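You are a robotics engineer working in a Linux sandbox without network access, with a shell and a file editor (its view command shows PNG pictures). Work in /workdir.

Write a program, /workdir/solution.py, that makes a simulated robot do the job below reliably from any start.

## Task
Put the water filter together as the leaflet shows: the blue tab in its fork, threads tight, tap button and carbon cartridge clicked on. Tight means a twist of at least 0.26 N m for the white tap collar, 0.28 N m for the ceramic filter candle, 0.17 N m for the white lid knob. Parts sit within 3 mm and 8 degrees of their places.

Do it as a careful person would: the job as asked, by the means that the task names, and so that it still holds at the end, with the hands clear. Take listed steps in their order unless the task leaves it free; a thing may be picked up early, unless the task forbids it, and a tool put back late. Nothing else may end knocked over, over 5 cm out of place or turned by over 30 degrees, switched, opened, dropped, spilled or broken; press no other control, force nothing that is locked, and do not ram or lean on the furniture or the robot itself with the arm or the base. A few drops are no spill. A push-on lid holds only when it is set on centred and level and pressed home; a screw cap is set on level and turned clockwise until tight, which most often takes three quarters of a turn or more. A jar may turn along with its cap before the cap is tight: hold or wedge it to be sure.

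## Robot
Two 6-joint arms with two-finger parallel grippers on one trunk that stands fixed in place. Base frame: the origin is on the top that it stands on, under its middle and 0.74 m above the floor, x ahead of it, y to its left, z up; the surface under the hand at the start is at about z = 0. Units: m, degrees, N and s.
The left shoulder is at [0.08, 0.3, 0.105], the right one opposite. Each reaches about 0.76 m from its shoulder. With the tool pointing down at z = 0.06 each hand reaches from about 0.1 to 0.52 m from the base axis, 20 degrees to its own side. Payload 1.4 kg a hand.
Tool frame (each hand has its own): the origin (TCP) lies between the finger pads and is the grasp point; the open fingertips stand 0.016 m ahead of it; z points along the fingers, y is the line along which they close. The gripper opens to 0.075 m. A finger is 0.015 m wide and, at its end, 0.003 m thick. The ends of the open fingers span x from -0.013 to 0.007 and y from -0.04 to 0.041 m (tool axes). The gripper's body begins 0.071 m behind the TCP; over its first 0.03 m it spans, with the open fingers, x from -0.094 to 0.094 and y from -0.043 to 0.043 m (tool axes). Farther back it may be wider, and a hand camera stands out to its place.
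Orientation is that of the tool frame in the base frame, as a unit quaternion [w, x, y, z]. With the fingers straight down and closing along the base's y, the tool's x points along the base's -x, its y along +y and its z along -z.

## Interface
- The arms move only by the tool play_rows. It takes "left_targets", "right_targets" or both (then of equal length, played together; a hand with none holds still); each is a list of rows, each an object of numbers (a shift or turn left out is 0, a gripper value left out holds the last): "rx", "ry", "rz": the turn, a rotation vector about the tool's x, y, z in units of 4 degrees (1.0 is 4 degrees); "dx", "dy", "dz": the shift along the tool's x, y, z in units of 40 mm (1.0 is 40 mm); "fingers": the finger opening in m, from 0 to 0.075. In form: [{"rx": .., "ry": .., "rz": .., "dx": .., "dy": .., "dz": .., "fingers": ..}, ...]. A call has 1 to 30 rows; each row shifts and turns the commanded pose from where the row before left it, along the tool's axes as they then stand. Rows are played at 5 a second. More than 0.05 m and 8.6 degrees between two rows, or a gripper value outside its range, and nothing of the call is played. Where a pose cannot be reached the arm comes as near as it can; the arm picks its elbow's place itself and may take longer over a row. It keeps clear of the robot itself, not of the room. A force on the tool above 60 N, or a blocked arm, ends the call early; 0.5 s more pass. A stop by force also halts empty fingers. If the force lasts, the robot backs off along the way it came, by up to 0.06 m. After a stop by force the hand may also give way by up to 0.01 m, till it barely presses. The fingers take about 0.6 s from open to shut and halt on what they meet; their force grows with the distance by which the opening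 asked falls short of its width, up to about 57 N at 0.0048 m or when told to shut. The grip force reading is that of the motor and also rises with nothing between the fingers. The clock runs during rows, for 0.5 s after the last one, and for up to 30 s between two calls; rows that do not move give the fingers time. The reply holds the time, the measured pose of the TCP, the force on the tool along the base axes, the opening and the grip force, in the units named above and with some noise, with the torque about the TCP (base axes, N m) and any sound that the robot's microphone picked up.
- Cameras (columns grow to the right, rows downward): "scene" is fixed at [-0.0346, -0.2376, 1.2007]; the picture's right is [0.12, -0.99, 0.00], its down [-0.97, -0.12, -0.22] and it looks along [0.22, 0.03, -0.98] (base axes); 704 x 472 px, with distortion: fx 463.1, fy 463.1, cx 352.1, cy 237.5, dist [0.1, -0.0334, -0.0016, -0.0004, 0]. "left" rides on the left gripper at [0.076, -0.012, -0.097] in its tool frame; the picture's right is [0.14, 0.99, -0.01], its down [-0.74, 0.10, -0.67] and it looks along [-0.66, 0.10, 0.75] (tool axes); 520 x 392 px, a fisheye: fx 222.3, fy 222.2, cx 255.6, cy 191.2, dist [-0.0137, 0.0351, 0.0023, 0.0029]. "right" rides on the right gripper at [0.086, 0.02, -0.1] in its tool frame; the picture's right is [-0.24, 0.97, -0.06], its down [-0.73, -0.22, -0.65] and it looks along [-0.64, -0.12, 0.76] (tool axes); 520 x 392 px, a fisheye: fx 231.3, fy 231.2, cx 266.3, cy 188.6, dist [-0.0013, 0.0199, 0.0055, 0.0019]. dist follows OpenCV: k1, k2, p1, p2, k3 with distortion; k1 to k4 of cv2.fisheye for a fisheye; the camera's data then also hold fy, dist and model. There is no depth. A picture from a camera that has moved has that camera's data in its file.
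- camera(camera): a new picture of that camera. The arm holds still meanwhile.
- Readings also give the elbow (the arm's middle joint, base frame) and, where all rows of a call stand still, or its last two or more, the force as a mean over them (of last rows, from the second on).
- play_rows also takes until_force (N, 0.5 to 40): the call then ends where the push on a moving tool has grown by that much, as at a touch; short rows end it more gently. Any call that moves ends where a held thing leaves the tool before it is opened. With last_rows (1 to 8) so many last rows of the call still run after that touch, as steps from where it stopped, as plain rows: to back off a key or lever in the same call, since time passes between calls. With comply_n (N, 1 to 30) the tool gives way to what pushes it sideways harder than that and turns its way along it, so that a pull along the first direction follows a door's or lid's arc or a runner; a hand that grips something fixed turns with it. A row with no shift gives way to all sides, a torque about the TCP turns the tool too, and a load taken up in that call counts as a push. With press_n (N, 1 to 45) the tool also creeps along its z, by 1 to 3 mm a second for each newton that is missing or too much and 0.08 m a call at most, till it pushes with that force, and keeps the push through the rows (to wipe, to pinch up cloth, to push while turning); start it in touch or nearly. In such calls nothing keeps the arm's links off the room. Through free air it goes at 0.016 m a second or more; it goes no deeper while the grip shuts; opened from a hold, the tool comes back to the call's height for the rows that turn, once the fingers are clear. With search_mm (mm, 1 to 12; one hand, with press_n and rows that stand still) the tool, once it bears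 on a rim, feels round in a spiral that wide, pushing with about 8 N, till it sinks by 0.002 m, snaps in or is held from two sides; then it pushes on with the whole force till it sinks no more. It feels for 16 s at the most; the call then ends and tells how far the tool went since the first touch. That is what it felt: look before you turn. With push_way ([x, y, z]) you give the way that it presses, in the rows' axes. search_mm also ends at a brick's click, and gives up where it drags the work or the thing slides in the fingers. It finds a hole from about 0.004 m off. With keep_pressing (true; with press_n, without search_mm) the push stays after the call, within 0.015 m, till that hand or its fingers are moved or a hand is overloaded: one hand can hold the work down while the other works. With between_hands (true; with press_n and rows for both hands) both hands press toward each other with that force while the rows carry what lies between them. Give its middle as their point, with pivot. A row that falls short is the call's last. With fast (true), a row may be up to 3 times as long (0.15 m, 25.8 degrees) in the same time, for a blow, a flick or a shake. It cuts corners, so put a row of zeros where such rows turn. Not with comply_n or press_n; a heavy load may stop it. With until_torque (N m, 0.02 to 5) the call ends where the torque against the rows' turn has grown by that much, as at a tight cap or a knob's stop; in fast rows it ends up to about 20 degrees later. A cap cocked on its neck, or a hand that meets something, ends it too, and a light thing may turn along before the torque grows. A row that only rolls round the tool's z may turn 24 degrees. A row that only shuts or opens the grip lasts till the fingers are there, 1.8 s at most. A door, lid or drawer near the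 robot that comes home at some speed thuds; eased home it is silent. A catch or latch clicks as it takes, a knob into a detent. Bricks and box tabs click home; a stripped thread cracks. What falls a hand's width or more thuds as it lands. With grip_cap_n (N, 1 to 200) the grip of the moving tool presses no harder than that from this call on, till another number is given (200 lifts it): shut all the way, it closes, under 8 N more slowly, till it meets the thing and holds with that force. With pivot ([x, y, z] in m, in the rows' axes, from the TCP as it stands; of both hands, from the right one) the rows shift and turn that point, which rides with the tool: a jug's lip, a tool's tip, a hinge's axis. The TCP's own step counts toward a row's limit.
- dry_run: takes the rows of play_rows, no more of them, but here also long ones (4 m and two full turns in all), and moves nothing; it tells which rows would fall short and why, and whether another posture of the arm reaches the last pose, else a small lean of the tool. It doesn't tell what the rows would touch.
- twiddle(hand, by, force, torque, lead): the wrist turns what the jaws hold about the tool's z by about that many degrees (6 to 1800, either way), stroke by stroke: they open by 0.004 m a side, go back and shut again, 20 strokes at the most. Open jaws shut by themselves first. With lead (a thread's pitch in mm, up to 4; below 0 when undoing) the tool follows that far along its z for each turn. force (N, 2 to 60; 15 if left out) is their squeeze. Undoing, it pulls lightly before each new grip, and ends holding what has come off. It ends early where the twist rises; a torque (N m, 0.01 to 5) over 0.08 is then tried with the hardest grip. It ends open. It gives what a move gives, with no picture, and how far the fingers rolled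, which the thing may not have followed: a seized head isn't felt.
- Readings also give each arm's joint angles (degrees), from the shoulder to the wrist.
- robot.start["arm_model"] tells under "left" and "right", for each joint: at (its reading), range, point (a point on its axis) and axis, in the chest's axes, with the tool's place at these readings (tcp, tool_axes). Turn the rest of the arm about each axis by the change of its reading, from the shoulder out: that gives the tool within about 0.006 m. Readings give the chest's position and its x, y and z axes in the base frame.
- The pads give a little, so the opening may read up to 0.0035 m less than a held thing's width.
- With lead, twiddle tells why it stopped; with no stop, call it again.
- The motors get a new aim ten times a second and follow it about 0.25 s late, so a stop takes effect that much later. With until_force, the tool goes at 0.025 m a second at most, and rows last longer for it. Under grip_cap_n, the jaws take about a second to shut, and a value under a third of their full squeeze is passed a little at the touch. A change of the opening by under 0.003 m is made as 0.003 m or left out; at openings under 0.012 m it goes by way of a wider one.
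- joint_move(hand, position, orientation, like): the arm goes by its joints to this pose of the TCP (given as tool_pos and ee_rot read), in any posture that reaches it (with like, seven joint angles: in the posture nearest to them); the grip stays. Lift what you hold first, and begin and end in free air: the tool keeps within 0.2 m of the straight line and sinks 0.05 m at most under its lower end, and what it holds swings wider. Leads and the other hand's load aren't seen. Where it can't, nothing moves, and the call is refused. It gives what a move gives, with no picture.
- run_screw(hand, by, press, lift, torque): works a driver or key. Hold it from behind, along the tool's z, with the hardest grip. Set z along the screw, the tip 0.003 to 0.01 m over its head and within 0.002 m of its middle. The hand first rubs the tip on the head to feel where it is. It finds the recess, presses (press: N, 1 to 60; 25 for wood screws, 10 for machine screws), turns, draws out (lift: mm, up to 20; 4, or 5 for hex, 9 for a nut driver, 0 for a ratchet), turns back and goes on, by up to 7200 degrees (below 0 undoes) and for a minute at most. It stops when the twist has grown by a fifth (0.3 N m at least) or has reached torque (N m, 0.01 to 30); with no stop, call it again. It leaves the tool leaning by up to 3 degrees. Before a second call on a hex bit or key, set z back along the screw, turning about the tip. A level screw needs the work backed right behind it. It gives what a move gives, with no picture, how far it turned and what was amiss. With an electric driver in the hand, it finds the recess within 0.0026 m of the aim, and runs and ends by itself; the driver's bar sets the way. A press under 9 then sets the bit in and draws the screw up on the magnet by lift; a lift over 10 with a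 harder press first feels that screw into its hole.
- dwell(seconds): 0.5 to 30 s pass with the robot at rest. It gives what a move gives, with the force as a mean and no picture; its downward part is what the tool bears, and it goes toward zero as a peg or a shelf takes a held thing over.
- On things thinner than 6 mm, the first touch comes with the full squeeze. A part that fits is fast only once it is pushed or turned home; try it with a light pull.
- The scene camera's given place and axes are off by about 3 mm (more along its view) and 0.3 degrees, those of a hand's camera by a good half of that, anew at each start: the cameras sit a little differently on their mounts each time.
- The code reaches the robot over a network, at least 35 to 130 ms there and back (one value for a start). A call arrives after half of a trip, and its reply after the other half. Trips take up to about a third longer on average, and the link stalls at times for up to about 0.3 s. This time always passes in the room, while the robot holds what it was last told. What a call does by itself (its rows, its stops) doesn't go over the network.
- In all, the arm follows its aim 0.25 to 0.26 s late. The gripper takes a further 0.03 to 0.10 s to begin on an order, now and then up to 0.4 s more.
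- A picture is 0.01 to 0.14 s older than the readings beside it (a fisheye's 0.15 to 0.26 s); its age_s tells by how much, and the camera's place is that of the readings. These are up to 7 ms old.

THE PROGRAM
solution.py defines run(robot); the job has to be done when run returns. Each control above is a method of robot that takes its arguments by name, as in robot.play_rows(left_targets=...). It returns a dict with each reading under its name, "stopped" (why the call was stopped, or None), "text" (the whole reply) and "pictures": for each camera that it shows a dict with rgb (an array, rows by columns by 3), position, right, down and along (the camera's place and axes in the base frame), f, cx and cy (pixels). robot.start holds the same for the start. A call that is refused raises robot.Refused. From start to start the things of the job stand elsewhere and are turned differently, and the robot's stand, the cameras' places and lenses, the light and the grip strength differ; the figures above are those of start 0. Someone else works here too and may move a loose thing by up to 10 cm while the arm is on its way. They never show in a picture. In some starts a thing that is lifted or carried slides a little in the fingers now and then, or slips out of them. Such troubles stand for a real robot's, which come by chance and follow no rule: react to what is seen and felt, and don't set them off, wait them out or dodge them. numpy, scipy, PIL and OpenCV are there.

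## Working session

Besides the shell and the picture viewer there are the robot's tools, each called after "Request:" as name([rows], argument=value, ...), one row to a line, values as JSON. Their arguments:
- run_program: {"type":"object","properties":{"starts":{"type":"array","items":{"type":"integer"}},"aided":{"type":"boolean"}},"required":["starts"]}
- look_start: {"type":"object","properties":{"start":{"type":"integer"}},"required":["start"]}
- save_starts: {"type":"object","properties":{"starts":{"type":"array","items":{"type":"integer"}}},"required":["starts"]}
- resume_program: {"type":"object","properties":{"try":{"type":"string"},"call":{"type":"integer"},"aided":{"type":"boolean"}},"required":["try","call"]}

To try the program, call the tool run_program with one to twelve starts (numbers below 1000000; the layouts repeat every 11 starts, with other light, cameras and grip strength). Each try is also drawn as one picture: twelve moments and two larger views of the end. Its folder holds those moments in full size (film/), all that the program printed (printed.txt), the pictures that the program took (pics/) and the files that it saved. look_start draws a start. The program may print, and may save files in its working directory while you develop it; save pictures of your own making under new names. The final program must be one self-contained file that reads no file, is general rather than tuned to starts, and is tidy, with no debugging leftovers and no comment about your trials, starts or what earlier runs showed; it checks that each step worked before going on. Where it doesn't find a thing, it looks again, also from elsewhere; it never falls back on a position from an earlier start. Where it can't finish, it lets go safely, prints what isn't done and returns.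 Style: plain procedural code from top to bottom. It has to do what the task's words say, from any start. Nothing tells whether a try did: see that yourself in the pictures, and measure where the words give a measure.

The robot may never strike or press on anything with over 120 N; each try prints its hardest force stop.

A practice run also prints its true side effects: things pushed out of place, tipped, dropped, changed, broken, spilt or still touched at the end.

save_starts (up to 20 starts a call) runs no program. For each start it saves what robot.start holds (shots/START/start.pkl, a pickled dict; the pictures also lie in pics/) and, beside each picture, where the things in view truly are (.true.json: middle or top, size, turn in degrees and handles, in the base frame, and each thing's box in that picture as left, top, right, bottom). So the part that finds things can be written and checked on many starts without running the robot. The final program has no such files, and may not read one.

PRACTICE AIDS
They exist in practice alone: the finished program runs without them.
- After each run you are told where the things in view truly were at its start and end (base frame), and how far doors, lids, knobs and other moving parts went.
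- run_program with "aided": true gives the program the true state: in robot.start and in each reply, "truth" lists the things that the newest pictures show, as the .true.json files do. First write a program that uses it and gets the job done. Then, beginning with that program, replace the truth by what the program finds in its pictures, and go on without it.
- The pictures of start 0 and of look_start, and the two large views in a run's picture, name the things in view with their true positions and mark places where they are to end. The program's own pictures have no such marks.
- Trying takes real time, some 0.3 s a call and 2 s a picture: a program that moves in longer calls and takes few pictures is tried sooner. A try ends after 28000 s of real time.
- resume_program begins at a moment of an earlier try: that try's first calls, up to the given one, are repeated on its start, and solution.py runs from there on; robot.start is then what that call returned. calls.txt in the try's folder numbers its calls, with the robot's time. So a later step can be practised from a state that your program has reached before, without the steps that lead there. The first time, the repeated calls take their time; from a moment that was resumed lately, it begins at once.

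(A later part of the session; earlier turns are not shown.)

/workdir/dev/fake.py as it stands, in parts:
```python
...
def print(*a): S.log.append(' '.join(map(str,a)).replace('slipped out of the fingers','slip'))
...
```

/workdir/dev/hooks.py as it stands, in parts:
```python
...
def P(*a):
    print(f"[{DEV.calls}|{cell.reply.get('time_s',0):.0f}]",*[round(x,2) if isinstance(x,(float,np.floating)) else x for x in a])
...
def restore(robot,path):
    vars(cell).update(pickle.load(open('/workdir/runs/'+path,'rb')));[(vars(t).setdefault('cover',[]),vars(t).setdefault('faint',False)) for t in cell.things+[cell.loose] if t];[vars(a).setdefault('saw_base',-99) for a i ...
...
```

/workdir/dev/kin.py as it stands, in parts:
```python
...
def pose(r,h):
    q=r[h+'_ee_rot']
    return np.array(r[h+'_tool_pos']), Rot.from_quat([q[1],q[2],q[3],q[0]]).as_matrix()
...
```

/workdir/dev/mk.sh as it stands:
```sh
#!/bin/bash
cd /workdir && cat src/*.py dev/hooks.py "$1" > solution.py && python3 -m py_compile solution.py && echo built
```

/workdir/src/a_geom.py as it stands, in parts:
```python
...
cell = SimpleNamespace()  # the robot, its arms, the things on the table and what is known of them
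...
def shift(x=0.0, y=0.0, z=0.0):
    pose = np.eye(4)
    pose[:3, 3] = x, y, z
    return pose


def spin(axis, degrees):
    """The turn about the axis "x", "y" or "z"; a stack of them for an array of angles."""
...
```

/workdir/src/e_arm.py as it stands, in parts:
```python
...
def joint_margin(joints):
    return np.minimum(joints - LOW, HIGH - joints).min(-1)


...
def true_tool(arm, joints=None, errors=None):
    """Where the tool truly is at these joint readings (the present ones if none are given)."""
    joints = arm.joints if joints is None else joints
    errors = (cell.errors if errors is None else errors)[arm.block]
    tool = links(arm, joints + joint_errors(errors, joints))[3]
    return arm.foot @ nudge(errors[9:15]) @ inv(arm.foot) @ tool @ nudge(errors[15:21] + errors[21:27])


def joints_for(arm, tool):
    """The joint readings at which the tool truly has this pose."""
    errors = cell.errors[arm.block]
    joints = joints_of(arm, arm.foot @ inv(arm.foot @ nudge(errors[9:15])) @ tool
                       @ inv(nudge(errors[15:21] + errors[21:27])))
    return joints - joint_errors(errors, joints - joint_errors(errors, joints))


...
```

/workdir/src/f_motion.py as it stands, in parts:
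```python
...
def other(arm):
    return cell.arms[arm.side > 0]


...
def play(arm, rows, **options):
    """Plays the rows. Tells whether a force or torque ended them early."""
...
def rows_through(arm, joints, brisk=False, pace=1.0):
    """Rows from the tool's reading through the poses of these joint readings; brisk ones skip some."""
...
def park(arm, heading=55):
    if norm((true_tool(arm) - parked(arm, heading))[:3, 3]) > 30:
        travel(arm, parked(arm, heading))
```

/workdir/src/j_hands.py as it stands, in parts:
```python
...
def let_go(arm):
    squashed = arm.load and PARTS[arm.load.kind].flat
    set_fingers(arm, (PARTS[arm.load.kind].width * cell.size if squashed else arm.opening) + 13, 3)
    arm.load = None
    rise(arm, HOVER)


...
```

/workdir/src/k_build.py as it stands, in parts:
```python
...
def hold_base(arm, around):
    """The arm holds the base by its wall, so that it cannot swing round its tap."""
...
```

Request:
run_program(starts=[1000,1001,1002,1003,1004,1005,1006,1007,1008,1009])

```text
start 1000: the program ran to its end; ended at 1934 s after 1073 calls; force stops 0; side effects: none; picture: runs/078_start1000/film.png
truly, at the start (base frame, m): filter base middle [0.336, 0.236, 0.058], turned -80.0 degrees; red tap seal middle [0.481, 0.26, -0.001], turned -37.0 degrees; tap spindle middle [0.328, -0.095, 0.025], turned 177.0 degrees; mineral stone cartridge middle [0.345, 0.61, 0.016], turned 162.0 degrees; candle deck middle [0.482, 0.0, 0.018], turned -86.0 degrees; black rubber washer middle [0.043, 0.608, -0.001], turned 9.0 degrees; blue mesh sleeve middle [0.146, 0.378, 0.029], turned -166.0 degrees; black rubber washer middle [0.145, -0.049, -0.001], turned -22.0 degrees; blue mesh sleeve middle [0.154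, 0.009, 0.029], turned -14.0 degrees; black rubber washer middle [0.263, 0.123, -0.001], turned -101.0 degrees; blue mesh sleeve middle [0.143, 0.485, 0.029], turned 6.0 degrees; clear upper tank middle [0.445, 0.497, 0.052], turned -75.0 degrees; blue filter lid middle [0.607, 0.69, 0.019], turned -10.0 degrees; white tap collar middle [0.278, 0.482, 0.006], turned 30.0 degrees; blue tap button middle [0.229, 0.779, 0.005], turned 9.0 degrees; black carbon cartridge middle [0.483, 0.358, 0.011], turned 175.0 degrees
truly, at the end (base frame, m): filter base middle [0.337, 0.239, 0.058], turned -82.0 degrees; candle deck middle [0.362, 0.238, 0.125], turned -83.0 degrees; blue mesh sleeve middle [0.328, 0.224, 0.155], turned -147.0 degrees; blue mesh sleeve middle [0.357, 0.292, 0.155], turned -128.0 degrees; clear upper tank middle [0.362, 0.25, 0.17], turned -119.0 degrees; blue filter lid middle [0.362, 0.25, 0.241], turned -79.0 degrees; white tap collar middle [0.244, 0.233, 0.081], turned -105.0 degrees; blue tap button middle [0.245, 0.233, 0.104], turned -83.0 degrees; ceramic filter candle middle [0.327, 0.224, 0.171], turned 29.0 degrees; white lid knob middle [0.362, 0.25, 0.266], turned -88.0 degrees; spindle block middle [0.211, 0.486, 0.017], turned 90.0 degrees; white switch module middle [0.209, -0.345, 0.013], turned -139.0 degrees; white switch module middle [0.376, -0.337, 0.013], turned -55.0 degrees; red switch module middle [0.43, -0.381, 0.013], turned -107.0 degrees; narrow cover plate middle [0.476, -0.612, 0.014], turned -86.0 degrees; white switch module middle [0.265, -0.265, 0.013], turned -59.0 degrees
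knob: the knob slipped out of the fingers
The filter is put together.

start 1001: the program ran to its end; ended at 1774 s after 1003 calls; force stops 0; side effects: none; picture: runs/078_start1001/film.png
truly, at the start (base frame, m): filter base middle [0.398, -0.194, 0.064], turned -82.0 degrees; red tap seal middle [0.329, -0.494, 0.002], turned -167.0 degrees; tap spindle middle [0.161, 0.115, 0.03], turned 110.0 degrees; mineral stone cartridge middle [0.317, 0.211, 0.02], turned -126.0 degrees; candle deck middle [0.486, -0.393, 0.022], turned -86.0 degrees; black rubber washer middle [0.283, -0.512, 0.002], turned -174.0 degrees; blue mesh sleeve middle [0.151, -0.019, 0.034], turned -142.0 degrees; black rubber washer middle [0.081, -0.131, 0.002], turned 48.0 degrees; blue mesh sleeve middle [0.116, -0.574, 0.034], turned -171.0 degrees; black rubber washer middle [0.034, 0.11, 0.002], turned 176.0 degrees; blue mesh sleeve middle [0.418, -0.643, 0.034], turned -134.0 degrees; clear upper tank middle [0.469, 0.047, 0.058], turned 0.0 degrees; blue filter lid middle [0.427, 0.297, 0.023], turned 59.0 degrees; white tap collar middle [0.213, -0.066, 0.01], turned -69.0 degrees; blue tap button middle [0.363, -0.07, 0.009], turned -110.0 degrees; black carbon cartridge middle [0.29, 0.137, 0.015], turned 42.0 degrees
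truly, at the end (base frame, m): filter base middle [0.397, -0.194, 0.064], turned -82.0 degrees; mineral stone cartridge middle [0.421, -0.184, 0.066], turned -149.0 degrees; candle deck middle [0.423, -0.196, 0.136], turned -83.0 degrees; blue mesh sleeve middle [0.464, -0.201, 0.167], turned 163.0 degrees; blue mesh sleeve middle [0.386, -0.21, 0.167], turned -94.0 degrees; blue mesh sleeve middle [0.417, -0.139, 0.167], turned -109.0 degrees; clear upper tank middle [0.422, -0.183, 0.184], turned -30.0 degrees; blue filter lid middle [0.422, -0.182, 0.258], turned -23.0 degrees; white tap collar middle [0.298, -0.2, 0.089], turned 51.0 degrees; blue tap button middle [0.298, -0.201, 0.113], turned -85.0 degrees; black carbon cartridge middle [0.421, -0.184, 0.092], turned 0.0 degrees; ceramic filter candle middle [0.417, -0.139, 0.184], turned 56.0 degrees; ceramic filter candle middle [0.463, -0.202, 0.184], turned 65.0 degrees; ceramic filter candle middle [0.386, -0.21, 0.184], turned 68.0 degrees; white lid knob middle [0.422, -0.182, 0.284], turned -64.0 degrees; white switch module middle [0.305, -0.681, 0.018], turned -67.0 degrees
The filter is put together.

start 1002: the program ran to its end; ended at 1873 s after 1063 calls; force stops 1, the hardest at 60 N; side effects: none; picture: runs/078_start1002/film.png
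truly, at the start (base frame, m): filter base middle [0.375, -0.085, 0.055], turned -92.0 degrees; red tap seal middle [0.402, -0.522, -0.007], turned -153.0 degrees; tap spindle middle [0.152, 0.049, 0.021], turned 112.0 degrees; mineral stone cartridge middle [0.315, 0.079, 0.011], turned -59.0 degrees; candle deck middle [0.494, 0.333, 0.013], turned -74.0 degrees; black rubber washer middle [0.318, -0.426, -0.007], turned -156.0 degrees; blue mesh sleeve middle [0.539, 0.001, 0.025], turned -160.0 degrees; black rubber washer middle [0.121, 0.121, -0.007], turned 76.0 degrees; blue mesh sleeve middle [0.228, -0.465, 0.025], turned 158.0 degrees; black rubber washer middle [0.189, -0.243, -0.007], turned 2.0 degrees; blue mesh sleeve middle [0.496, -0.498, 0.025], turned 3.0 degrees; clear upper tank middle [0.477, 0.133, 0.049], turned -70.0 degrees; blue filter lid middle [0.481, -0.332, 0.014], turned -141.0 degrees; white tap collar middle [0.118, 0.215, 0.001], turned 51.0 degrees; blue tap button middle [0.26, 0.262, 0.0], turned -105.0 degrees; black carbon cartridge middle [0.263, 0.35, 0.005], turned 139.0 degrees
truly, at the end (base frame, m): filter base middle [0.374, -0.085, 0.055], turned -93.0 degrees; mineral stone cartridge middle [0.399, -0.079, 0.057], turned -41.0 degrees; candle deck middle [0.398, -0.091, 0.126], turned -93.0 degrees; blue mesh sleeve middle [0.36, -0.098, 0.158], turned 147.0 degrees; black rubber washer middle [0.401, -0.033, 0.126], turned 33.0 degrees; black rubber washer middle [0.359, -0.099, 0.126], turned -71.0 degrees; blue mesh sleeve middle [0.438, -0.103, 0.158], turned 40.0 degrees; clear upper tank middle [0.399, -0.078, 0.175], turned -74.0 degrees; blue filter lid middle [0.398, -0.077, 0.249], turned -106.0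 degrees; white tap collar middle [0.276, -0.073, 0.079], turned -40.0 degrees; blue tap button middle [0.276, -0.072, 0.104], turned -178.0 degrees; ceramic filter candle middle [0.402, -0.034, 0.175], turned -65.0 degrees; ceramic filter candle middle [0.359, -0.099, 0.175], turned -101.0 degrees; white lid knob middle [0.398, -0.077, 0.275], turned -73.0 degrees; white switch module middle [0.257, -0.586, 0.009], turned -54.0 degrees; white switch module middle [0.314, -0.638, 0.009], turned -92.0 degrees
The filter is put together.

start 1003: the program ran to its end; ended at 1941 s after 1065 calls; force stops 0; side effects: none; picture: runs/078_start1003/film.png
truly, at the start (base frame, m): filter base middle [0.363, 0.059, 0.055], turned -97.0 degrees; red tap seal middle [0.322, -0.067, -0.001], turned -79.0 degrees; tap spindle middle [0.164, 0.047, 0.024], turned 4.0 degrees; mineral stone cartridge middle [0.503, 0.117, 0.015], turned -28.0 degrees; candle deck middle [0.465, -0.134, 0.017], turned -71.0 degrees; black rubber washer middle [0.287, -0.167, -0.001], turned 15.0 degrees; blue mesh sleeve middle [0.109, 0.188, 0.028], turned 135.0 degrees; black rubber washer middle [0.173, -0.008, -0.001], turned -139.0 degrees; blue mesh sleeve middle [0.278, -0.311, 0.028], turned 27.0 degrees; black rubber washer middle [0.255, -0.23, -0.001], turned -100.0 degrees; blue mesh sleeve middle [0.101, -0.067, 0.028], turned 83.0 degrees; clear upper tank middle [0.425, 0.285, 0.049], turned -77.0 degrees; blue filter lid middle [0.645, 0.426, 0.018], turned -172.0 degrees; white tap collar middle [0.092, 0.417, 0.006], turned 143.0 degrees; blue tap button middle [0.23, 0.219, 0.005], turned -95.0 degrees; black carbon cartridge middle [0.389,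 0.541, 0.01], turned -3.0 degrees
truly, at the end (base frame, m): filter base middle [0.371, 0.078, 0.055], turned -127.0 degrees; candle deck middle [0.387, 0.061, 0.119], turned -127.0 degrees; blue mesh sleeve middle [0.354, 0.075, 0.148], turned 48.0 degrees; blue mesh sleeve middle [0.419, 0.101, 0.148], turned 116.0 degrees; clear upper tank middle [0.394, 0.069, 0.162], turned -110.0 degrees; blue filter lid middle [0.395, 0.069, 0.229], turned 68.0 degrees; white tap collar middle [0.304, 0.136, 0.077], turned -31.0 degrees; blue tap button middle [0.304, 0.136, 0.099], turned -151.0 degrees; ceramic filter candle middle [0.354, 0.074, 0.163], turned 26.0 degrees; white lid knob middle [0.395, 0.069, 0.253], turned -168.0 degrees; white switch module middle [0.223, -0.516, 0.014], turned -92.0 degrees; white switch module middle [0.308, -0.535, 0.014], turned -136.0 degrees; white switch module middle [0.224, -0.432, 0.014], turned -58.0 degrees; red switch module middle [0.375, -0.546, 0.014], turned -145.0 degrees; white switch module middle [0.334, -0.419, 0.014], turned -113.0 degrees; amber pilot light middle [0.406, -0.44, 0.013], turned -91.0 degrees
The filter is put together.

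start 1004: the program ran to its end; ended at 2079 s after 1179 calls; force stops 1, the hardest at 60 N; side effects: none; picture: runs/078_start1004/film.png
truly, at the start (base frame, m): filter base middle [0.414, -0.049, 0.06], turned -75.0 degrees; red tap seal middle [0.135, -0.32, 0.001], turned -10.0 degrees; tap spindle middle [0.463, -0.379, 0.028], turned 150.0 degrees; mineral stone cartridge middle [0.149, 0.201, 0.018], turned -159.0 degrees; candle deck middle [0.583, 0.403, 0.02], turned -77.0 degrees; black rubber washer middle [0.337, 0.147, 0.001], turned 64.0 degrees; blue mesh sleeve middle [0.384, 0.47, 0.032], turned 106.0 degrees; blue mesh sleeve middle [0.331, 0.42, 0.032], turned 93.0 degrees; black rubber washer middle [0.308, -0.311, 0.001], turned 119.0 degrees; blue mesh sleeve middle [0.092, -0.127, 0.032], turned -43.0 degrees; clear upper tank middle [0.473, 0.207, 0.054], turned -116.0 degrees; blue filter lid middle [0.447, -0.239, 0.021], turned 84.0 degrees; white tap collar middle [0.253, 0.299, 0.008], turned -9.0 degrees; blue tap button middle [0.156, 0.35, 0.007], turned -50.0 degrees; black carbon cartridge middle [0.391, 0.362, 0.013], turned -98.0 degrees; ceramic filter candle middle [0.332, -0.173, 0.017], turned -96.0 degrees
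truly, at the end (base frame, m): filter base middle [0.359, 0.035, 0.06], turned -84.0 degrees; candle deck middle [0.384, 0.033, 0.128], turned -85.0 degrees; blue mesh sleeve middle [0.38, 0.086, 0.159], turned 45.0 degrees; blue mesh sleeve middle [0.349, 0.019, 0.159], turned 21.0 degrees; clear upper tank middle [0.384, 0.044, 0.174], turned -136.0 degrees; blue filter lid middle [0.385, 0.044, 0.246], turned 109.0 degrees; white tap collar middle [0.264, 0.031, 0.083], turned 50.0 degrees; blue tap button middle [0.265, 0.032, 0.107], turned -144.0 degrees; ceramic filter candle middle [0.379, 0.087, 0.175], turned -63.0 degrees; white lid knob middle [0.385, 0.044, 0.271], turned 166.0 degrees; white switch module middle [0.268, -0.509, 0.016], turned -57.0 degrees; white switch module middle [0.153, -0.512, 0.016], turned -64.0 degrees; white switch module middle [0.252, -0.623, 0.016], turned -77.0 degrees; amber pilot light middle [0.337, -0.494, 0.015], turned -79.0 degrees; white switch module middle [0.145, -0.635, 0.016], turned -84.0 degrees; red switch module middle [0.316, -0.65, 0.016], turned -68.0 degrees
seal: the filter's base is not where it was seen
mineral: the mineral did not sit well
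The filter is put together.

start 1005: the program ran to its end; ended at 1821 s after 1015 calls; force stops 0; side effects: none; picture: runs/078_start1005/film.png
truly, at the start (base frame, m): filter base middle [0.347, 0.131, 0.055], turned -91.0 degrees; red tap seal middle [0.23, 0.504, -0.004], turned 157.0 degrees; tap spindle middle [0.261, 0.635, 0.023], turned -12.0 degrees; mineral stone cartridge middle [0.386, 0.461, 0.013], turned 180.0 degrees; candle deck middle [0.445, -0.06, 0.015], turned -18.0 degrees; black rubber washer middle [0.121, -0.127, -0.004], turned -165.0 degrees; blue mesh sleeve middle [0.159, 0.54, 0.027], turned 58.0 degrees; black rubber washer middle [0.188, 0.046, -0.004], turned 137.0 degrees; blue mesh sleeve middle [0.239, -0.233, 0.027], turned -94.0 degrees; black rubber washer middle [0.352, -0.317, -0.004], turned -153.0 degrees; blue mesh sleeve middle [0.628, -0.153, 0.027], turned -40.0 degrees; clear upper tank middle [0.484, 0.375, 0.049], turned -87.0 degrees; blue filter lid middle [0.441, 0.624, 0.016], turned -83.0 degrees; white tap collar middle [0.361, 0.4, 0.003], turned 71.0 degrees; blue tap button middle [0.232, 0.315, 0.002], turned 1.0 degrees; black carbon cartridge middle [0.343, 0.344, 0.008], turned 21.0 degrees
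truly, at the end (base frame, m): filter base middle [0.345, 0.128, 0.055], turned -98.0 degrees; candle deck middle [0.369, 0.121, 0.124], turned -99.0 degrees; blue mesh sleeve middle [0.378, 0.175, 0.154], turned -52.0 degrees; blue mesh sleeve middle [0.331, 0.117, 0.154], turned 9.0 degrees; clear upper tank middle [0.371, 0.132, 0.17], turned -123.0 degrees; blue filter lid middle [0.372, 0.132, 0.241], turned -159.0 degrees; white tap collar middle [0.252, 0.148, 0.079], turned 119.0 degrees; blue tap button middle [0.252, 0.148, 0.103], turned -98.0 degrees; white lid knob middle [0.372, 0.132, 0.267], turned 146.0 degrees; white switch module middle [0.19, -0.449, 0.011], turned -47.0 degrees; white switch module middle [0.321, -0.463, 0.011], turned -61.0 degrees; spindle block middle [0.254, 0.384, 0.003], turned -78.0 degrees; white switch module middle [0.361, -0.41, 0.011], turned -62.0 degrees; red switch module middle [0.417, -0.487, 0.011], turned -99.0 degrees; white switch module middle [0.288, -0.329, 0.011], turned -37.0 degrees; amber pilot light middle [0.402, -0.367, 0.01], turned -58.0 degrees
The filter is put together.

start 1006: the program ran to its end; ended at 1941 s after 1136 calls; force stops 0; side effects: none; picture: runs/078_start1006/film.png
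truly, at the start (base frame, m): filter base middle [0.354, 0.237, 0.049], turned -97.0 degrees; red tap seal middle [0.479, -0.211, -0.006], turned -123.0 degrees; tap spindle middle [0.309, -0.053, 0.019], turned 138.0 degrees; mineral stone cartridge middle [0.149, 0.233, 0.01], turned -113.0 degrees; candle deck middle [0.622, 0.634, 0.012], turned -89.0 degrees; black rubber washer middle [0.265, 0.102, -0.006], turned -126.0 degrees; black rubber washer middle [0.06, 0.1, -0.006], turned -149.0 degrees; blue mesh sleeve middle [0.338, -0.107, 0.023], turned -107.0 degrees; black rubber washer middle [0.163, 0.151, -0.006], turned 130.0 degrees; blue mesh sleeve middle [0.267, 0.481, 0.023], turned 176.0 degrees; clear upper tank middle [0.559, 0.359, 0.043], turned -90.0 degrees; blue filter lid middle [0.469, -0.062, 0.013], turned 23.0 degrees; white tap collar middle [0.106, 0.527, 0.001], turned -155.0 degrees; blue tap button middle [0.269, 0.558, 0.0], turned -17.0 degrees; black carbon cartridge middle [0.402, 0.625, 0.005], turned -156.0 degrees; ceramic filter candle middle [0.559, 0.208, 0.009], turned 5.0 degrees
truly, at the end (base frame, m): filter base middle [0.35, 0.242, 0.049], turned -103.0 degrees; candle deck middle [0.371, 0.234, 0.112], turned -103.0 degrees; blue mesh sleeve middle [0.336, 0.233, 0.14], turned -44.0 degrees; blue mesh sleeve middle [0.383, 0.283, 0.14], turned -82.0 degrees; clear upper tank middle [0.375, 0.245, 0.155], turned -103.0 degrees; blue filter lid middle [0.376, 0.245, 0.221], turned 44.0 degrees; white tap collar middle [0.266, 0.267, 0.071], turned -93.0 degrees; blue tap button middle [0.267, 0.268, 0.093], turned -90.0 degrees; ceramic filter candle middle [0.336, 0.233, 0.155], turned -61.0 degrees; white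 lid knob middle [0.376, 0.245, 0.244], turned 78.0 degrees; white switch module middle [0.241, -0.385, 0.011], turned -80.0 degrees; red switch module middle [0.353, -0.446, 0.011], turned -85.0 degrees; white switch module middle [0.306, -0.401, 0.011], turned -134.0 degrees; spindle block middle [0.327, 0.419, 0.001], turned -121.0 degrees; narrow cover plate middle [0.352, -0.677, 0.009], turned -97.0 degrees; white switch module middle [0.251, -0.326, 0.011], turned -58.0 degrees
washer: the washer slipped out of the fingers
washer: the washer does not show in the fingers
The filter is put together.

start 1007: the program ran to its end; ended at 2069 s after 1111 calls; force stops 0; side effects: none; picture: runs/078_start1007/film.png
truly, at the start (base frame, m): filter base middle [0.341, -0.016, 0.061], turned -78.0 degrees; red tap seal middle [0.172, -0.004, 0.001], turned -61.0 degrees; tap spindle middle [0.271, 0.136, 0.028], turned -157.0 degrees; mineral stone cartridge middle [0.338, 0.214, 0.018], turned -98.0 degrees; candle deck middle [0.508, 0.499, 0.021], turned -87.0 degrees; black rubber washer middle [0.202, 0.152, 0.001], turned -155.0 degrees; blue mesh sleeve middle [0.308, 0.333, 0.032], turned -130.0 degrees; black rubber washer middle [0.263, -0.179, 0.001], turned 176.0 degrees; blue mesh sleeve middle [0.369, -0.424, 0.032], turned 19.0 degrees; black rubber washer middle [0.207, -0.149, 0.001], turned -65.0 degrees; blue mesh sleeve middle [0.205, -0.398, 0.032], turned 137.0 degrees; clear upper tank middle [0.486, 0.231, 0.055], turned 175.0 degrees; blue filter lid middle [0.454, -0.236, 0.022], turned -30.0 degrees; white tap collar middle [0.354, 0.283, 0.009], turned -110.0 degrees; blue tap button middle [0.152, 0.076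, 0.008], turned -144.0 degrees; black carbon cartridge middle [0.146, 0.404, 0.013], turned -171.0 degrees
truly, at the end (base frame, m): filter base middle [0.341, -0.015, 0.061], turned -78.0 degrees; candle deck middle [0.367, -0.015, 0.13], turned -78.0 degrees; blue mesh sleeve middle [0.356, 0.039, 0.161], turned 178.0 degrees; blue mesh sleeve middle [0.332, -0.032, 0.161], turned -92.0 degrees; clear upper tank middle [0.365, -0.004, 0.177], turned 120.0 degrees; blue filter lid middle [0.366, -0.004, 0.249], turned -6.0 degrees; white tap collar middle [0.246, -0.027, 0.085], turned -94.0 degrees; blue tap button middle [0.247, -0.027, 0.109], turned -173.0 degrees; white lid knob middle [0.366, -0.004, 0.275], turned 61.0 degrees; white switch module middle [0.209, -0.581, 0.017], turned -76.0 degrees; white switch module middle [0.22, -0.455, 0.017], turned -86.0 degrees; white switch module middle [0.3, -0.595, 0.017], turned -96.0 degrees; white switch module middle [0.331, -0.51, 0.017], turned -108.0 degrees; red switch module middle [0.372, -0.574, 0.017], turned -90.0 degrees; amber pilot light middle [0.423, -0.485, 0.016], turned -60.0 degrees; white cartridge fuse middle [0.453, -0.628, 0.018], turned 93.0 degrees
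The filter is put together.

start 1008: the program ran to its end; ended at 2276 s after 1305 calls; force stops 0; side effects: none; picture: runs/078_start1008/film.png
truly, at the start (base frame, m): filter base middle [0.366, 0.205, 0.061], turned -110.0 degrees; red tap seal middle [0.138, 0.043, 0.0], turned -23.0 degrees; tap spindle middle [0.492, 0.26, 0.028], turned 59.0 degrees; mineral stone cartridge middle [0.135, 0.426, 0.017], turned -68.0 degrees; candle deck middle [0.456, -0.036, 0.02], turned -99.0 degrees; black rubber washer middle [0.228, 0.446, 0.0], turned 98.0 degrees; blue mesh sleeve middle [0.394, 0.592, 0.032], turned 59.0 degrees; black rubber washer middle [0.457, -0.215, 0.0], turned 81.0 degrees; blue mesh sleeve middle [0.267, -0.164, 0.032], turned -127.0 degrees; black rubber washer middle [0.336, 0.021, 0.0], turned -161.0 degrees; blue mesh sleeve middle [0.189, -0.253, 0.032], turned -16.0 degrees; clear upper tank middle [0.491, 0.39, 0.055], turned -95.0 degrees; blue filter lid middle [0.689, 0.572, 0.021], turned -67.0 degrees; white tap collar middle [0.308, 0.3, 0.008], turned -58.0 degrees; blue tap button middle [0.167, 0.339, 0.007], turned 124.0 degrees; black carbon cartridge middle [0.259, 0.62, 0.012], turned -8.0 degrees
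truly, at the end (base frame, m): filter base middle [0.363, 0.212, 0.061], turned -117.0 degrees; candle deck middle [0.383, 0.197, 0.13], turned -118.0 degrees; blue mesh sleeve middle [0.41, 0.246, 0.161], turned -33.0 degrees; blue mesh sleeve middle [0.346, 0.206, 0.161], turned 48.0 degrees; clear upper tank middle [0.39, 0.207, 0.177], turned -133.0 degrees; blue filter lid middle [0.39, 0.207, 0.25], turned -118.0 degrees; white tap collar middle [0.28, 0.262, 0.084], turned 125.0 degrees; blue tap button middle [0.281, 0.262, 0.109], turned 35.0 degrees; ceramic filter candle middle [0.345, 0.206, 0.178], turned 115.0 degrees; white lid knob middle [0.39, 0.207, 0.275], turned 65.0 degrees; white switch module middle [0.266, -0.436, 0.015], turned -107.0 degrees; spindle block middle [0.299, 0.422, 0.008], turned -135.0 degrees; white switch module middle [0.231, -0.375, 0.015], turned -38.0 degrees; red switch module middle [0.357, -0.43, 0.015], turned -54.0 degrees; narrow cover plate middle [0.372, -0.688, 0.015], turned -95.0 degrees; white switch module middle [0.343, -0.359, 0.015], turned -53.0 degrees
seal: the seal does not show in the fingers
lid: the lid lay where no hand could grip it
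lid: no lid is to be seen
The filter is put together.

start 1009: the program ran to its end; ended at 1870 s after 994 calls; force stops 0; side effects: none; picture: runs/078_start1009/film.png
truly, at the start (base frame, m): filter base middle [0.359, 0.028, 0.05], turned -103.0 degrees; red tap seal middle [0.234, -0.375, -0.005], turned -130.0 degrees; tap spindle middle [0.309, 0.198, 0.02], turned 177.0 degrees; mineral stone cartridge middle [0.34, 0.265, 0.01], turned 116.0 degrees; candle deck middle [0.466, -0.165, 0.013], turned -107.0 degrees; black rubber washer middle [0.154, -0.212, -0.005], turned -33.0 degrees; blue mesh sleeve middle [0.273, 0.532, 0.023], turned 3.0 degrees; black rubber washer middle [0.537, -0.065, -0.005], turned 138.0 degrees; blue mesh sleeve middle [0.32, -0.383, 0.023], turned -86.0 degrees; black rubber washer middle [0.567, 0.041, -0.005], turned 94.0 degrees; blue mesh sleeve middle [0.311, -0.281, 0.023], turned -15.0 degrees; clear upper tank middle [0.496, 0.247, 0.044], turned -92.0 degrees; blue filter lid middle [0.569, 0.486, 0.013], turned 12.0 degrees; white tap collar middle [0.166, 0.088, 0.002], turned 109.0 degrees; blue tap button middle [0.329, 0.318, 0.0], turned 132.0 degrees; black carbon cartridge middle [0.329, 0.395, 0.006], turned 162.0 degrees
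truly, at the end (base frame, m): filter base middle [0.359, 0.031, 0.05], turned -106.0 degrees; candle deck middle [0.381, 0.021, 0.114], turned -107.0 degrees; blue mesh sleeve middle [0.396, 0.069, 0.142], turned -83.0 degrees; blue mesh sleeve middle [0.345, 0.022, 0.142], turned 39.0 degrees; clear upper tank middle [0.384, 0.031, 0.157], turned -140.0 degrees; blue filter lid middle [0.385, 0.031, 0.223], turned -88.0 degrees; white tap collar middle [0.277, 0.061, 0.072], turned 28.0 degrees; blue tap button middle [0.277, 0.061, 0.094], turned 17.0 degrees; ceramic filter candle middle [0.345, 0.022, 0.157], turned -127.0 degrees; white lid knob middle [0.385, 0.031, 0.247], turned -27.0 degrees; white switch module middle [0.189, -0.569, 0.01], turned -102.0 degrees; white switch module middle [0.279, -0.523, 0.01], turned -67.0 degrees; white switch module middle [0.184, -0.492, 0.01], turned -63.0 degrees; white switch module middle [0.244, -0.47, 0.01], turned -153.0 degrees; red switch module middle [0.324, -0.591, 0.01], turned -41.0 degrees; amber pilot light middle [0.383, -0.543, 0.009], turned -82.0 degrees
The filter is put together.
```

```bash
cd /workdir && ls runs/078_start1003 runs/078_start1003/film && python3 -c "
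from PIL import Image;print(Image.open('runs/078_start1003/film.png').size)"
```

```text
runs/078_start1003:
calls.txt
film
film.png
pics
printed.txt
solution.py

runs/078_start1003/film:
00_0s.png
01_45s.png
02_91s.png
03_188s.png
04_303s.png
05_469s.png
06_645s.png
07_841s.png
08_1043s.png
09_1289s.png
10_1593s.png
11_1941s.png
(1280, 1000)
```

View /workdir/runs/078_start1003/film.png

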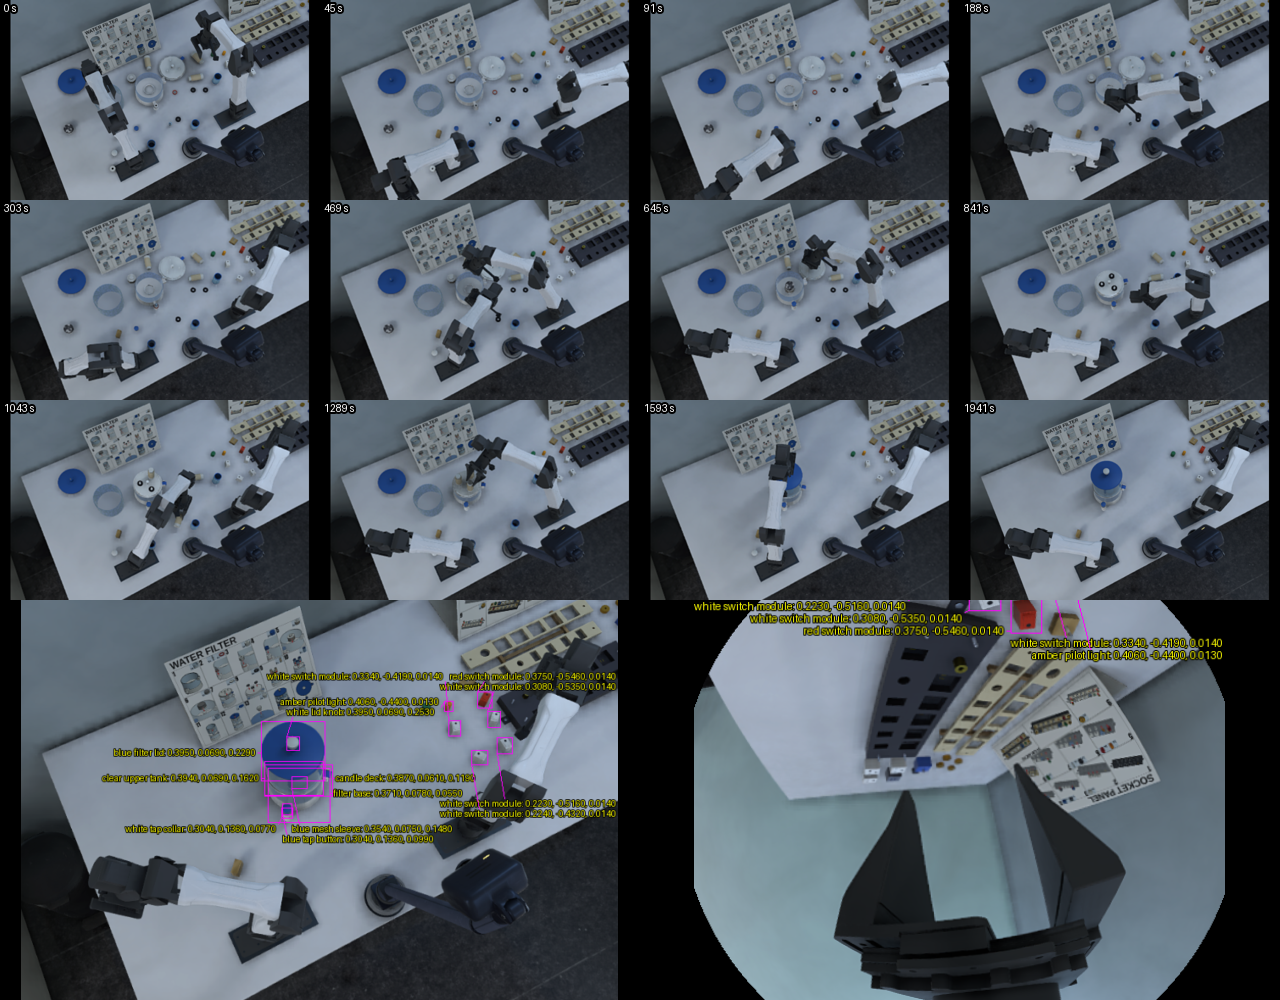

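```bash
cd /workdir && cat > dev/ends.py <<'E'
import sys,glob,cv2,numpy as np
ims=[]
for d in sorted(glob.glob(f'/workdir/runs/{sys.argv[1]}_*')):
    im=cv2.imread(sorted(glob.glob(d+'/film/*.png'))[-1]);im=cv2.resize(im,(528,354),interpolation=cv2.INTER_AREA)
    im=np.clip(im*(190/np.percentile(im,85)),0,255).astype(np.uint8)
    cv2.putText(im,d.split('start')[-1],(4,20),0,0.7,(0,255,255),2);ims.append(im)
while len(ims)%3: ims.append(ims[0]*0)
cv2.imwrite('/tmp/v.jpg',np.vstack([np.hstack(ims[i:i+3]) for i in range(0,len(ims),3)]),[1,90])
E
python3 dev/ends.py 078; for d in runs/07[0-6]_*; do [ -f $d/log.txt ] && echo $d $(grep -o "true \[[^]]*\] tilt [0-9.]* yaw [-0-9.]*" $d/log.txt | awk '{print $NF}' | uniq | tr '\n' ' '); done | cut -c1-160
```

```text
runs/070_start21 -80.0 -81.0 -83.0 -79.0 -83.0 -81.0
runs/070_start24 -97.0 -102.0 -103.0 -106.0
runs/070_start25 -75.0 -78.0 -77.0 -79.0
runs/070_start30 -103.0 -108.0 -107.0
runs/071_start22 -82.0 -83.0
runs/071_start26 -91.0 -92.0 -100.0
runs/071_start27 -97.0 -98.0 -97.0 -96.0 -109.0 -107.0 -109.0 -110.0 -109.0 -110.0
runs/071_start28 -78.0 -77.0 -80.0 -81.0 -82.0
runs/072_start37 -91.0 -92.0 -93.0
runs/072_start39 -78.0 -77.0 -78.0 -85.0 -91.0 -102.0
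runs/072_start47 -75.0 -76.0
runs/073_start39
runs/073_start47 -75.0
runs/074_start39 -78.0 -79.0 -85.0 -92.0 -94.0
runs/074_start40
runs/074_start42 -95.0 -96.0 -97.0 -100.0 -101.0
runs/074_start44 -82.0 -81.0 -82.0 -83.0
runs/074_start45 -92.0 -93.0
runs/074_start46 -97.0 -99.0 -98.0 -99.0 -100.0
runs/074_start49 -97.0 -98.0 -96.0 -103.0 -104.0 -107.0
runs/074_start52 -103.0 -104.0 -107.0 -109.0
runs/075_start60 -97.0 -98.0 -99.0 -110.0 -113.0 -114.0
runs/075_start61 -78.0 -79.0 -82.0 -83.0 -84.0
runs/075_start62 -110.0 -111.0
runs/075_start64 -95.0 -96.0
runs/075_start65 -80.0 -81.0 -82.0 -83.0
runs/075_start66 -82.0 -85.0 -86.0 -85.0 -86.0
runs/075_start67 -92.0 -93.0
runs/075_start68 -97.0 -99.0 -101.0 -104.0
runs/075_start69 -75.0 -74.0
runs/075_start70 -91.0 -93.0
runs/076_start71 -97.0 -99.0 -100.0 -101.0
runs/076_start72 -78.0 -77.0 -78.0 -80.0
runs/076_start73 -111.0 -112.0 -115.0 -122.0 -123.0 -124.0
runs/076_start74 -103.0 -107.0 -106.0 -107.0 -108.0
runs/076_start75 -95.0 -96.0
runs/076_start76 -80.0 -82.0 -83.0 -84.0 -87.0
runs/076_start77 -82.0 -83.0
runs/076_start79 -97.0 -99.0 -98.0 -99.0 -101.0
runs/076_start80 -75.0 -76.0 -75.0
runs/076_start81 -91.0 -89.0 -91.0 -92.0 -90.0 -93.0 -95.0
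```

View /tmp/v.jpg

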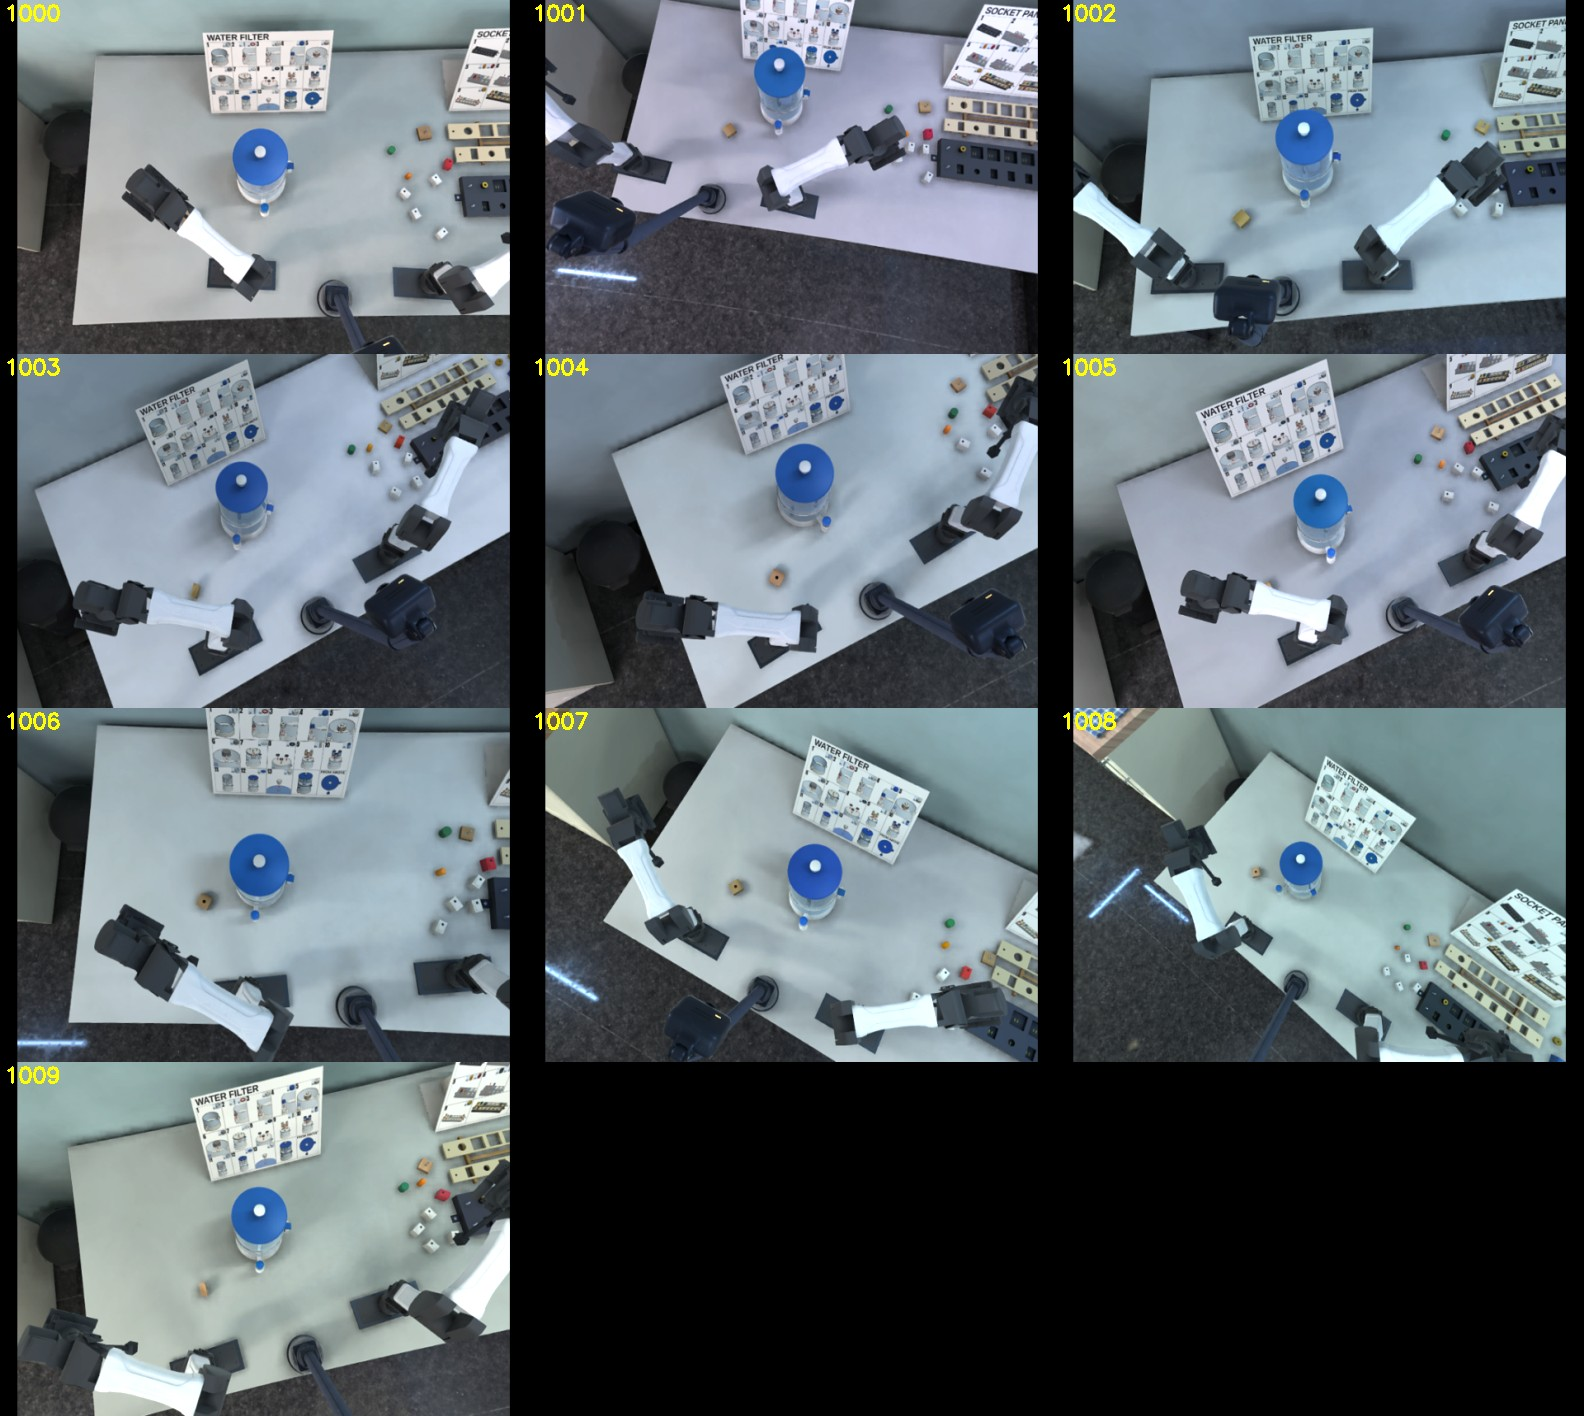

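```bash
cd /workdir && cat > exp/t2.py <<'E'
def experiment(robot):
    restore(robot,'076_start73/s1.pkl')
    arm=cell.arms[0];park(other(arm))
    hold_base(arm,[])
    c=cell.base.pose[:3,3]
    for sign in (1,-1):
        tools=shift(*c)@spin('z',np.linspace(0,sign*48,17))@shift(*-c)@true_tool(arm)
        q=joints_for(arm,tools);P(sign,joint_margin(q))
        if joint_margin(q).min()>0: play(arm,rows_through(arm,q));break
    let_go(arm);park(arm)
E
dev/mk.sh exp/t2.py; cat dev/fv.py | head -20; ls runs/078_start1003/pics | head -5; cat runs/078_start1003/pics/$(ls runs/078_start1003/pics | grep json | sed -n 20p) | head -c 700
```

```text
built
# contact sheet of fit overlays by call range: run c0 c1 [run c0 c1 ...]
import sys,pickle,cv2,numpy as np
from types import SimpleNamespace
ims=[];a=sys.argv[1:]
for r,c0,c1 in zip(a[::3],a[1::3],a[2::3]):
    F=pickle.load(open(f'/workdir/runs/{r}/fits.pkl','rb'))
    for i,f in enumerate(F):
        if int(c0)<=f['call']<=int(c1):
            W=cv2.imread(f'/workdir/runs/{r}/fits{i//20:02d}.jpg');k=i%20;ims.append(W[k//5*300:k//5*300+300,k%5*300:k%5*300+300])
ims=ims[:25];n=min(len(ims),5)
W=np.zeros((300*((len(ims)+4)//5),300*n,3),np.uint8)
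for i,im in enumerate(ims): W[i//5*300:i//5*300+300,i%5*300:i%5*300+300]=im
cv2.imwrite('/tmp/v.jpg',W)
000_left.json
000_left.png
000_right.json
000_right.png
000_scene.json
{"position": [0.4375, -0.2141, 0.4085], "right": [0.8725, -0.4383, 0.2157], "down": [-0.4713, -0.8714, 0.1359], "along": [0.1284, -0.2203, -0.9669], "f": 248.3, "cx": 260.6, "cy": 193.5, "fy": 248.1, "dist": [-0.0273, 0.0087, 0.003, 0.0019], "model": "fisheye", "age_s": 0.225}
```

Request:
resume_program(try="076_start73", call=166, aided=true)

```text
start 73: the program ran to its end; ended at 259 s after 12 calls; force stops 0; side effects: none; picture: runs/079_start73/film.png
truly, at the start (base frame, m): filter base middle [0.366, 0.205, 0.061], turned -110.0 degrees; red tap seal middle [0.138, 0.043, 0.0], turned -23.0 degrees; tap spindle middle [0.492, 0.26, 0.028], turned 59.0 degrees; mineral stone cartridge middle [0.135, 0.426, 0.017], turned -68.0 degrees; candle deck middle [0.456, -0.036, 0.02], turned -99.0 degrees; black rubber washer middle [0.228, 0.446, 0.0], turned 98.0 degrees; blue mesh sleeve middle [0.394, 0.592, 0.032], turned 59.0 degrees; black rubber washer middle [0.457, -0.215, 0.0], turned 81.0 degrees; blue mesh sleeve middle [0.267, -0.164, 0.032], turned -127.0 degrees; black rubber washer middle [0.336, 0.021, 0.0], turned -161.0 degrees; blue mesh sleeve middle [0.189, -0.253, 0.032], turned -16.0 degrees; clear upper tank middle [0.491, 0.39, 0.055], turned -95.0 degrees; blue filter lid middle [0.689, 0.572, 0.021], turned -67.0 degrees; white tap collar middle [0.308, 0.3, 0.008], turned -58.0 degrees; blue tap button middle [0.167, 0.339, 0.007], turned 124.0 degrees; black carbon cartridge middle [0.259, 0.62, 0.012], turned -8.0 degrees
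truly, at the end (base frame, m): filter base middle [0.315, 0.154, 0.061], turned -63.0 degrees; red tap seal middle [0.227, 0.117, 0.072], turned 86.0 degrees; tap spindle middle [0.492, 0.26, 0.028], turned 59.0 degrees; candle deck middle [0.456, -0.036, 0.02], turned -99.0 degrees; black rubber washer middle [0.228, 0.446, 0.0], turned 98.0 degrees; blue mesh sleeve middle [0.394, 0.592, 0.032], turned 59.0 degrees; black rubber washer middle [0.457, -0.215, 0.0], turned 81.0 degrees; blue mesh sleeve middle [0.267, -0.164, 0.032], turned -127.0 degrees; black rubber washer middle [0.336, 0.021, 0.0], turned -161.0 degrees; blue mesh sleeve middle [0.189, -0.253, 0.032], turned -16.0 degrees; clear upper tank middle [0.491, 0.39, 0.055], turned -95.0 degrees; blue filter lid middle [0.689, 0.572, 0.021], turned -67.0 degrees; white tap collar middle [0.308, 0.3, 0.008], turned -58.0 degrees; blue tap button middle [0.167, 0.339, 0.007], turned 124.0 degrees; black carbon cartridge middle [0.259, 0.62, 0.012], turned -8.0 degrees; ceramic filter candle middle [0.248, -0.053, 0.016], turned -7.0 degrees
```

```bash
cd /workdir && cp old/plain_a.py solution.py; ls runs/078_start1008/pics | grep scene.png | tr '\n' ' '; grep -n "lid" runs/076_start73/log.txt runs/075_start62/log.txt | grep "next_carry\|set_down" | cut -c1-220; python3 - <<'E'
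import glob,cv2,numpy as np
f=sorted(glob.glob('/workdir/runs/078_start1008/pics/*scene.png'))
ims=[cv2.imread(x) for x in [f[1]]+f[-2:]]
ims.append(cv2.resize(cv2.imread(sorted(glob.glob('/workdir/runs/078_start1008/film/*'))[-2]),ims[0].shape[1::-1]))
cv2.imwrite('/tmp/v.jpg',np.vstack([np.hstack(ims[:2]),np.hstack(ims[2:])]))
E
```

```text
000_scene.png 008_scene.png 1018_scene.png 1131_scene.png 143_scene.png runs/076_start73/log.txt:521:[1388|2169] next_carry lid [333.7 172.6 226.8] -> (lid[689. 575.  -2.] plan(left w0 t58 20>-50 sFalse m17) [400.  -80.   -1.5])
runs/076_start73/log.txt:530:[1408|2202] next_carry lid [333.7 172.6 226.8] -> (lid[398. -74.  -1.] plan(left w0 t40 -50>100 sFalse m35) None)
runs/075_start62/log.txt:476:[1050|1764] next_carry lid [394.6 204.8 226.8] -> (lid[690. 574.  -1.] plan(left w0 t56 20>90 sFalse m15) None)
```

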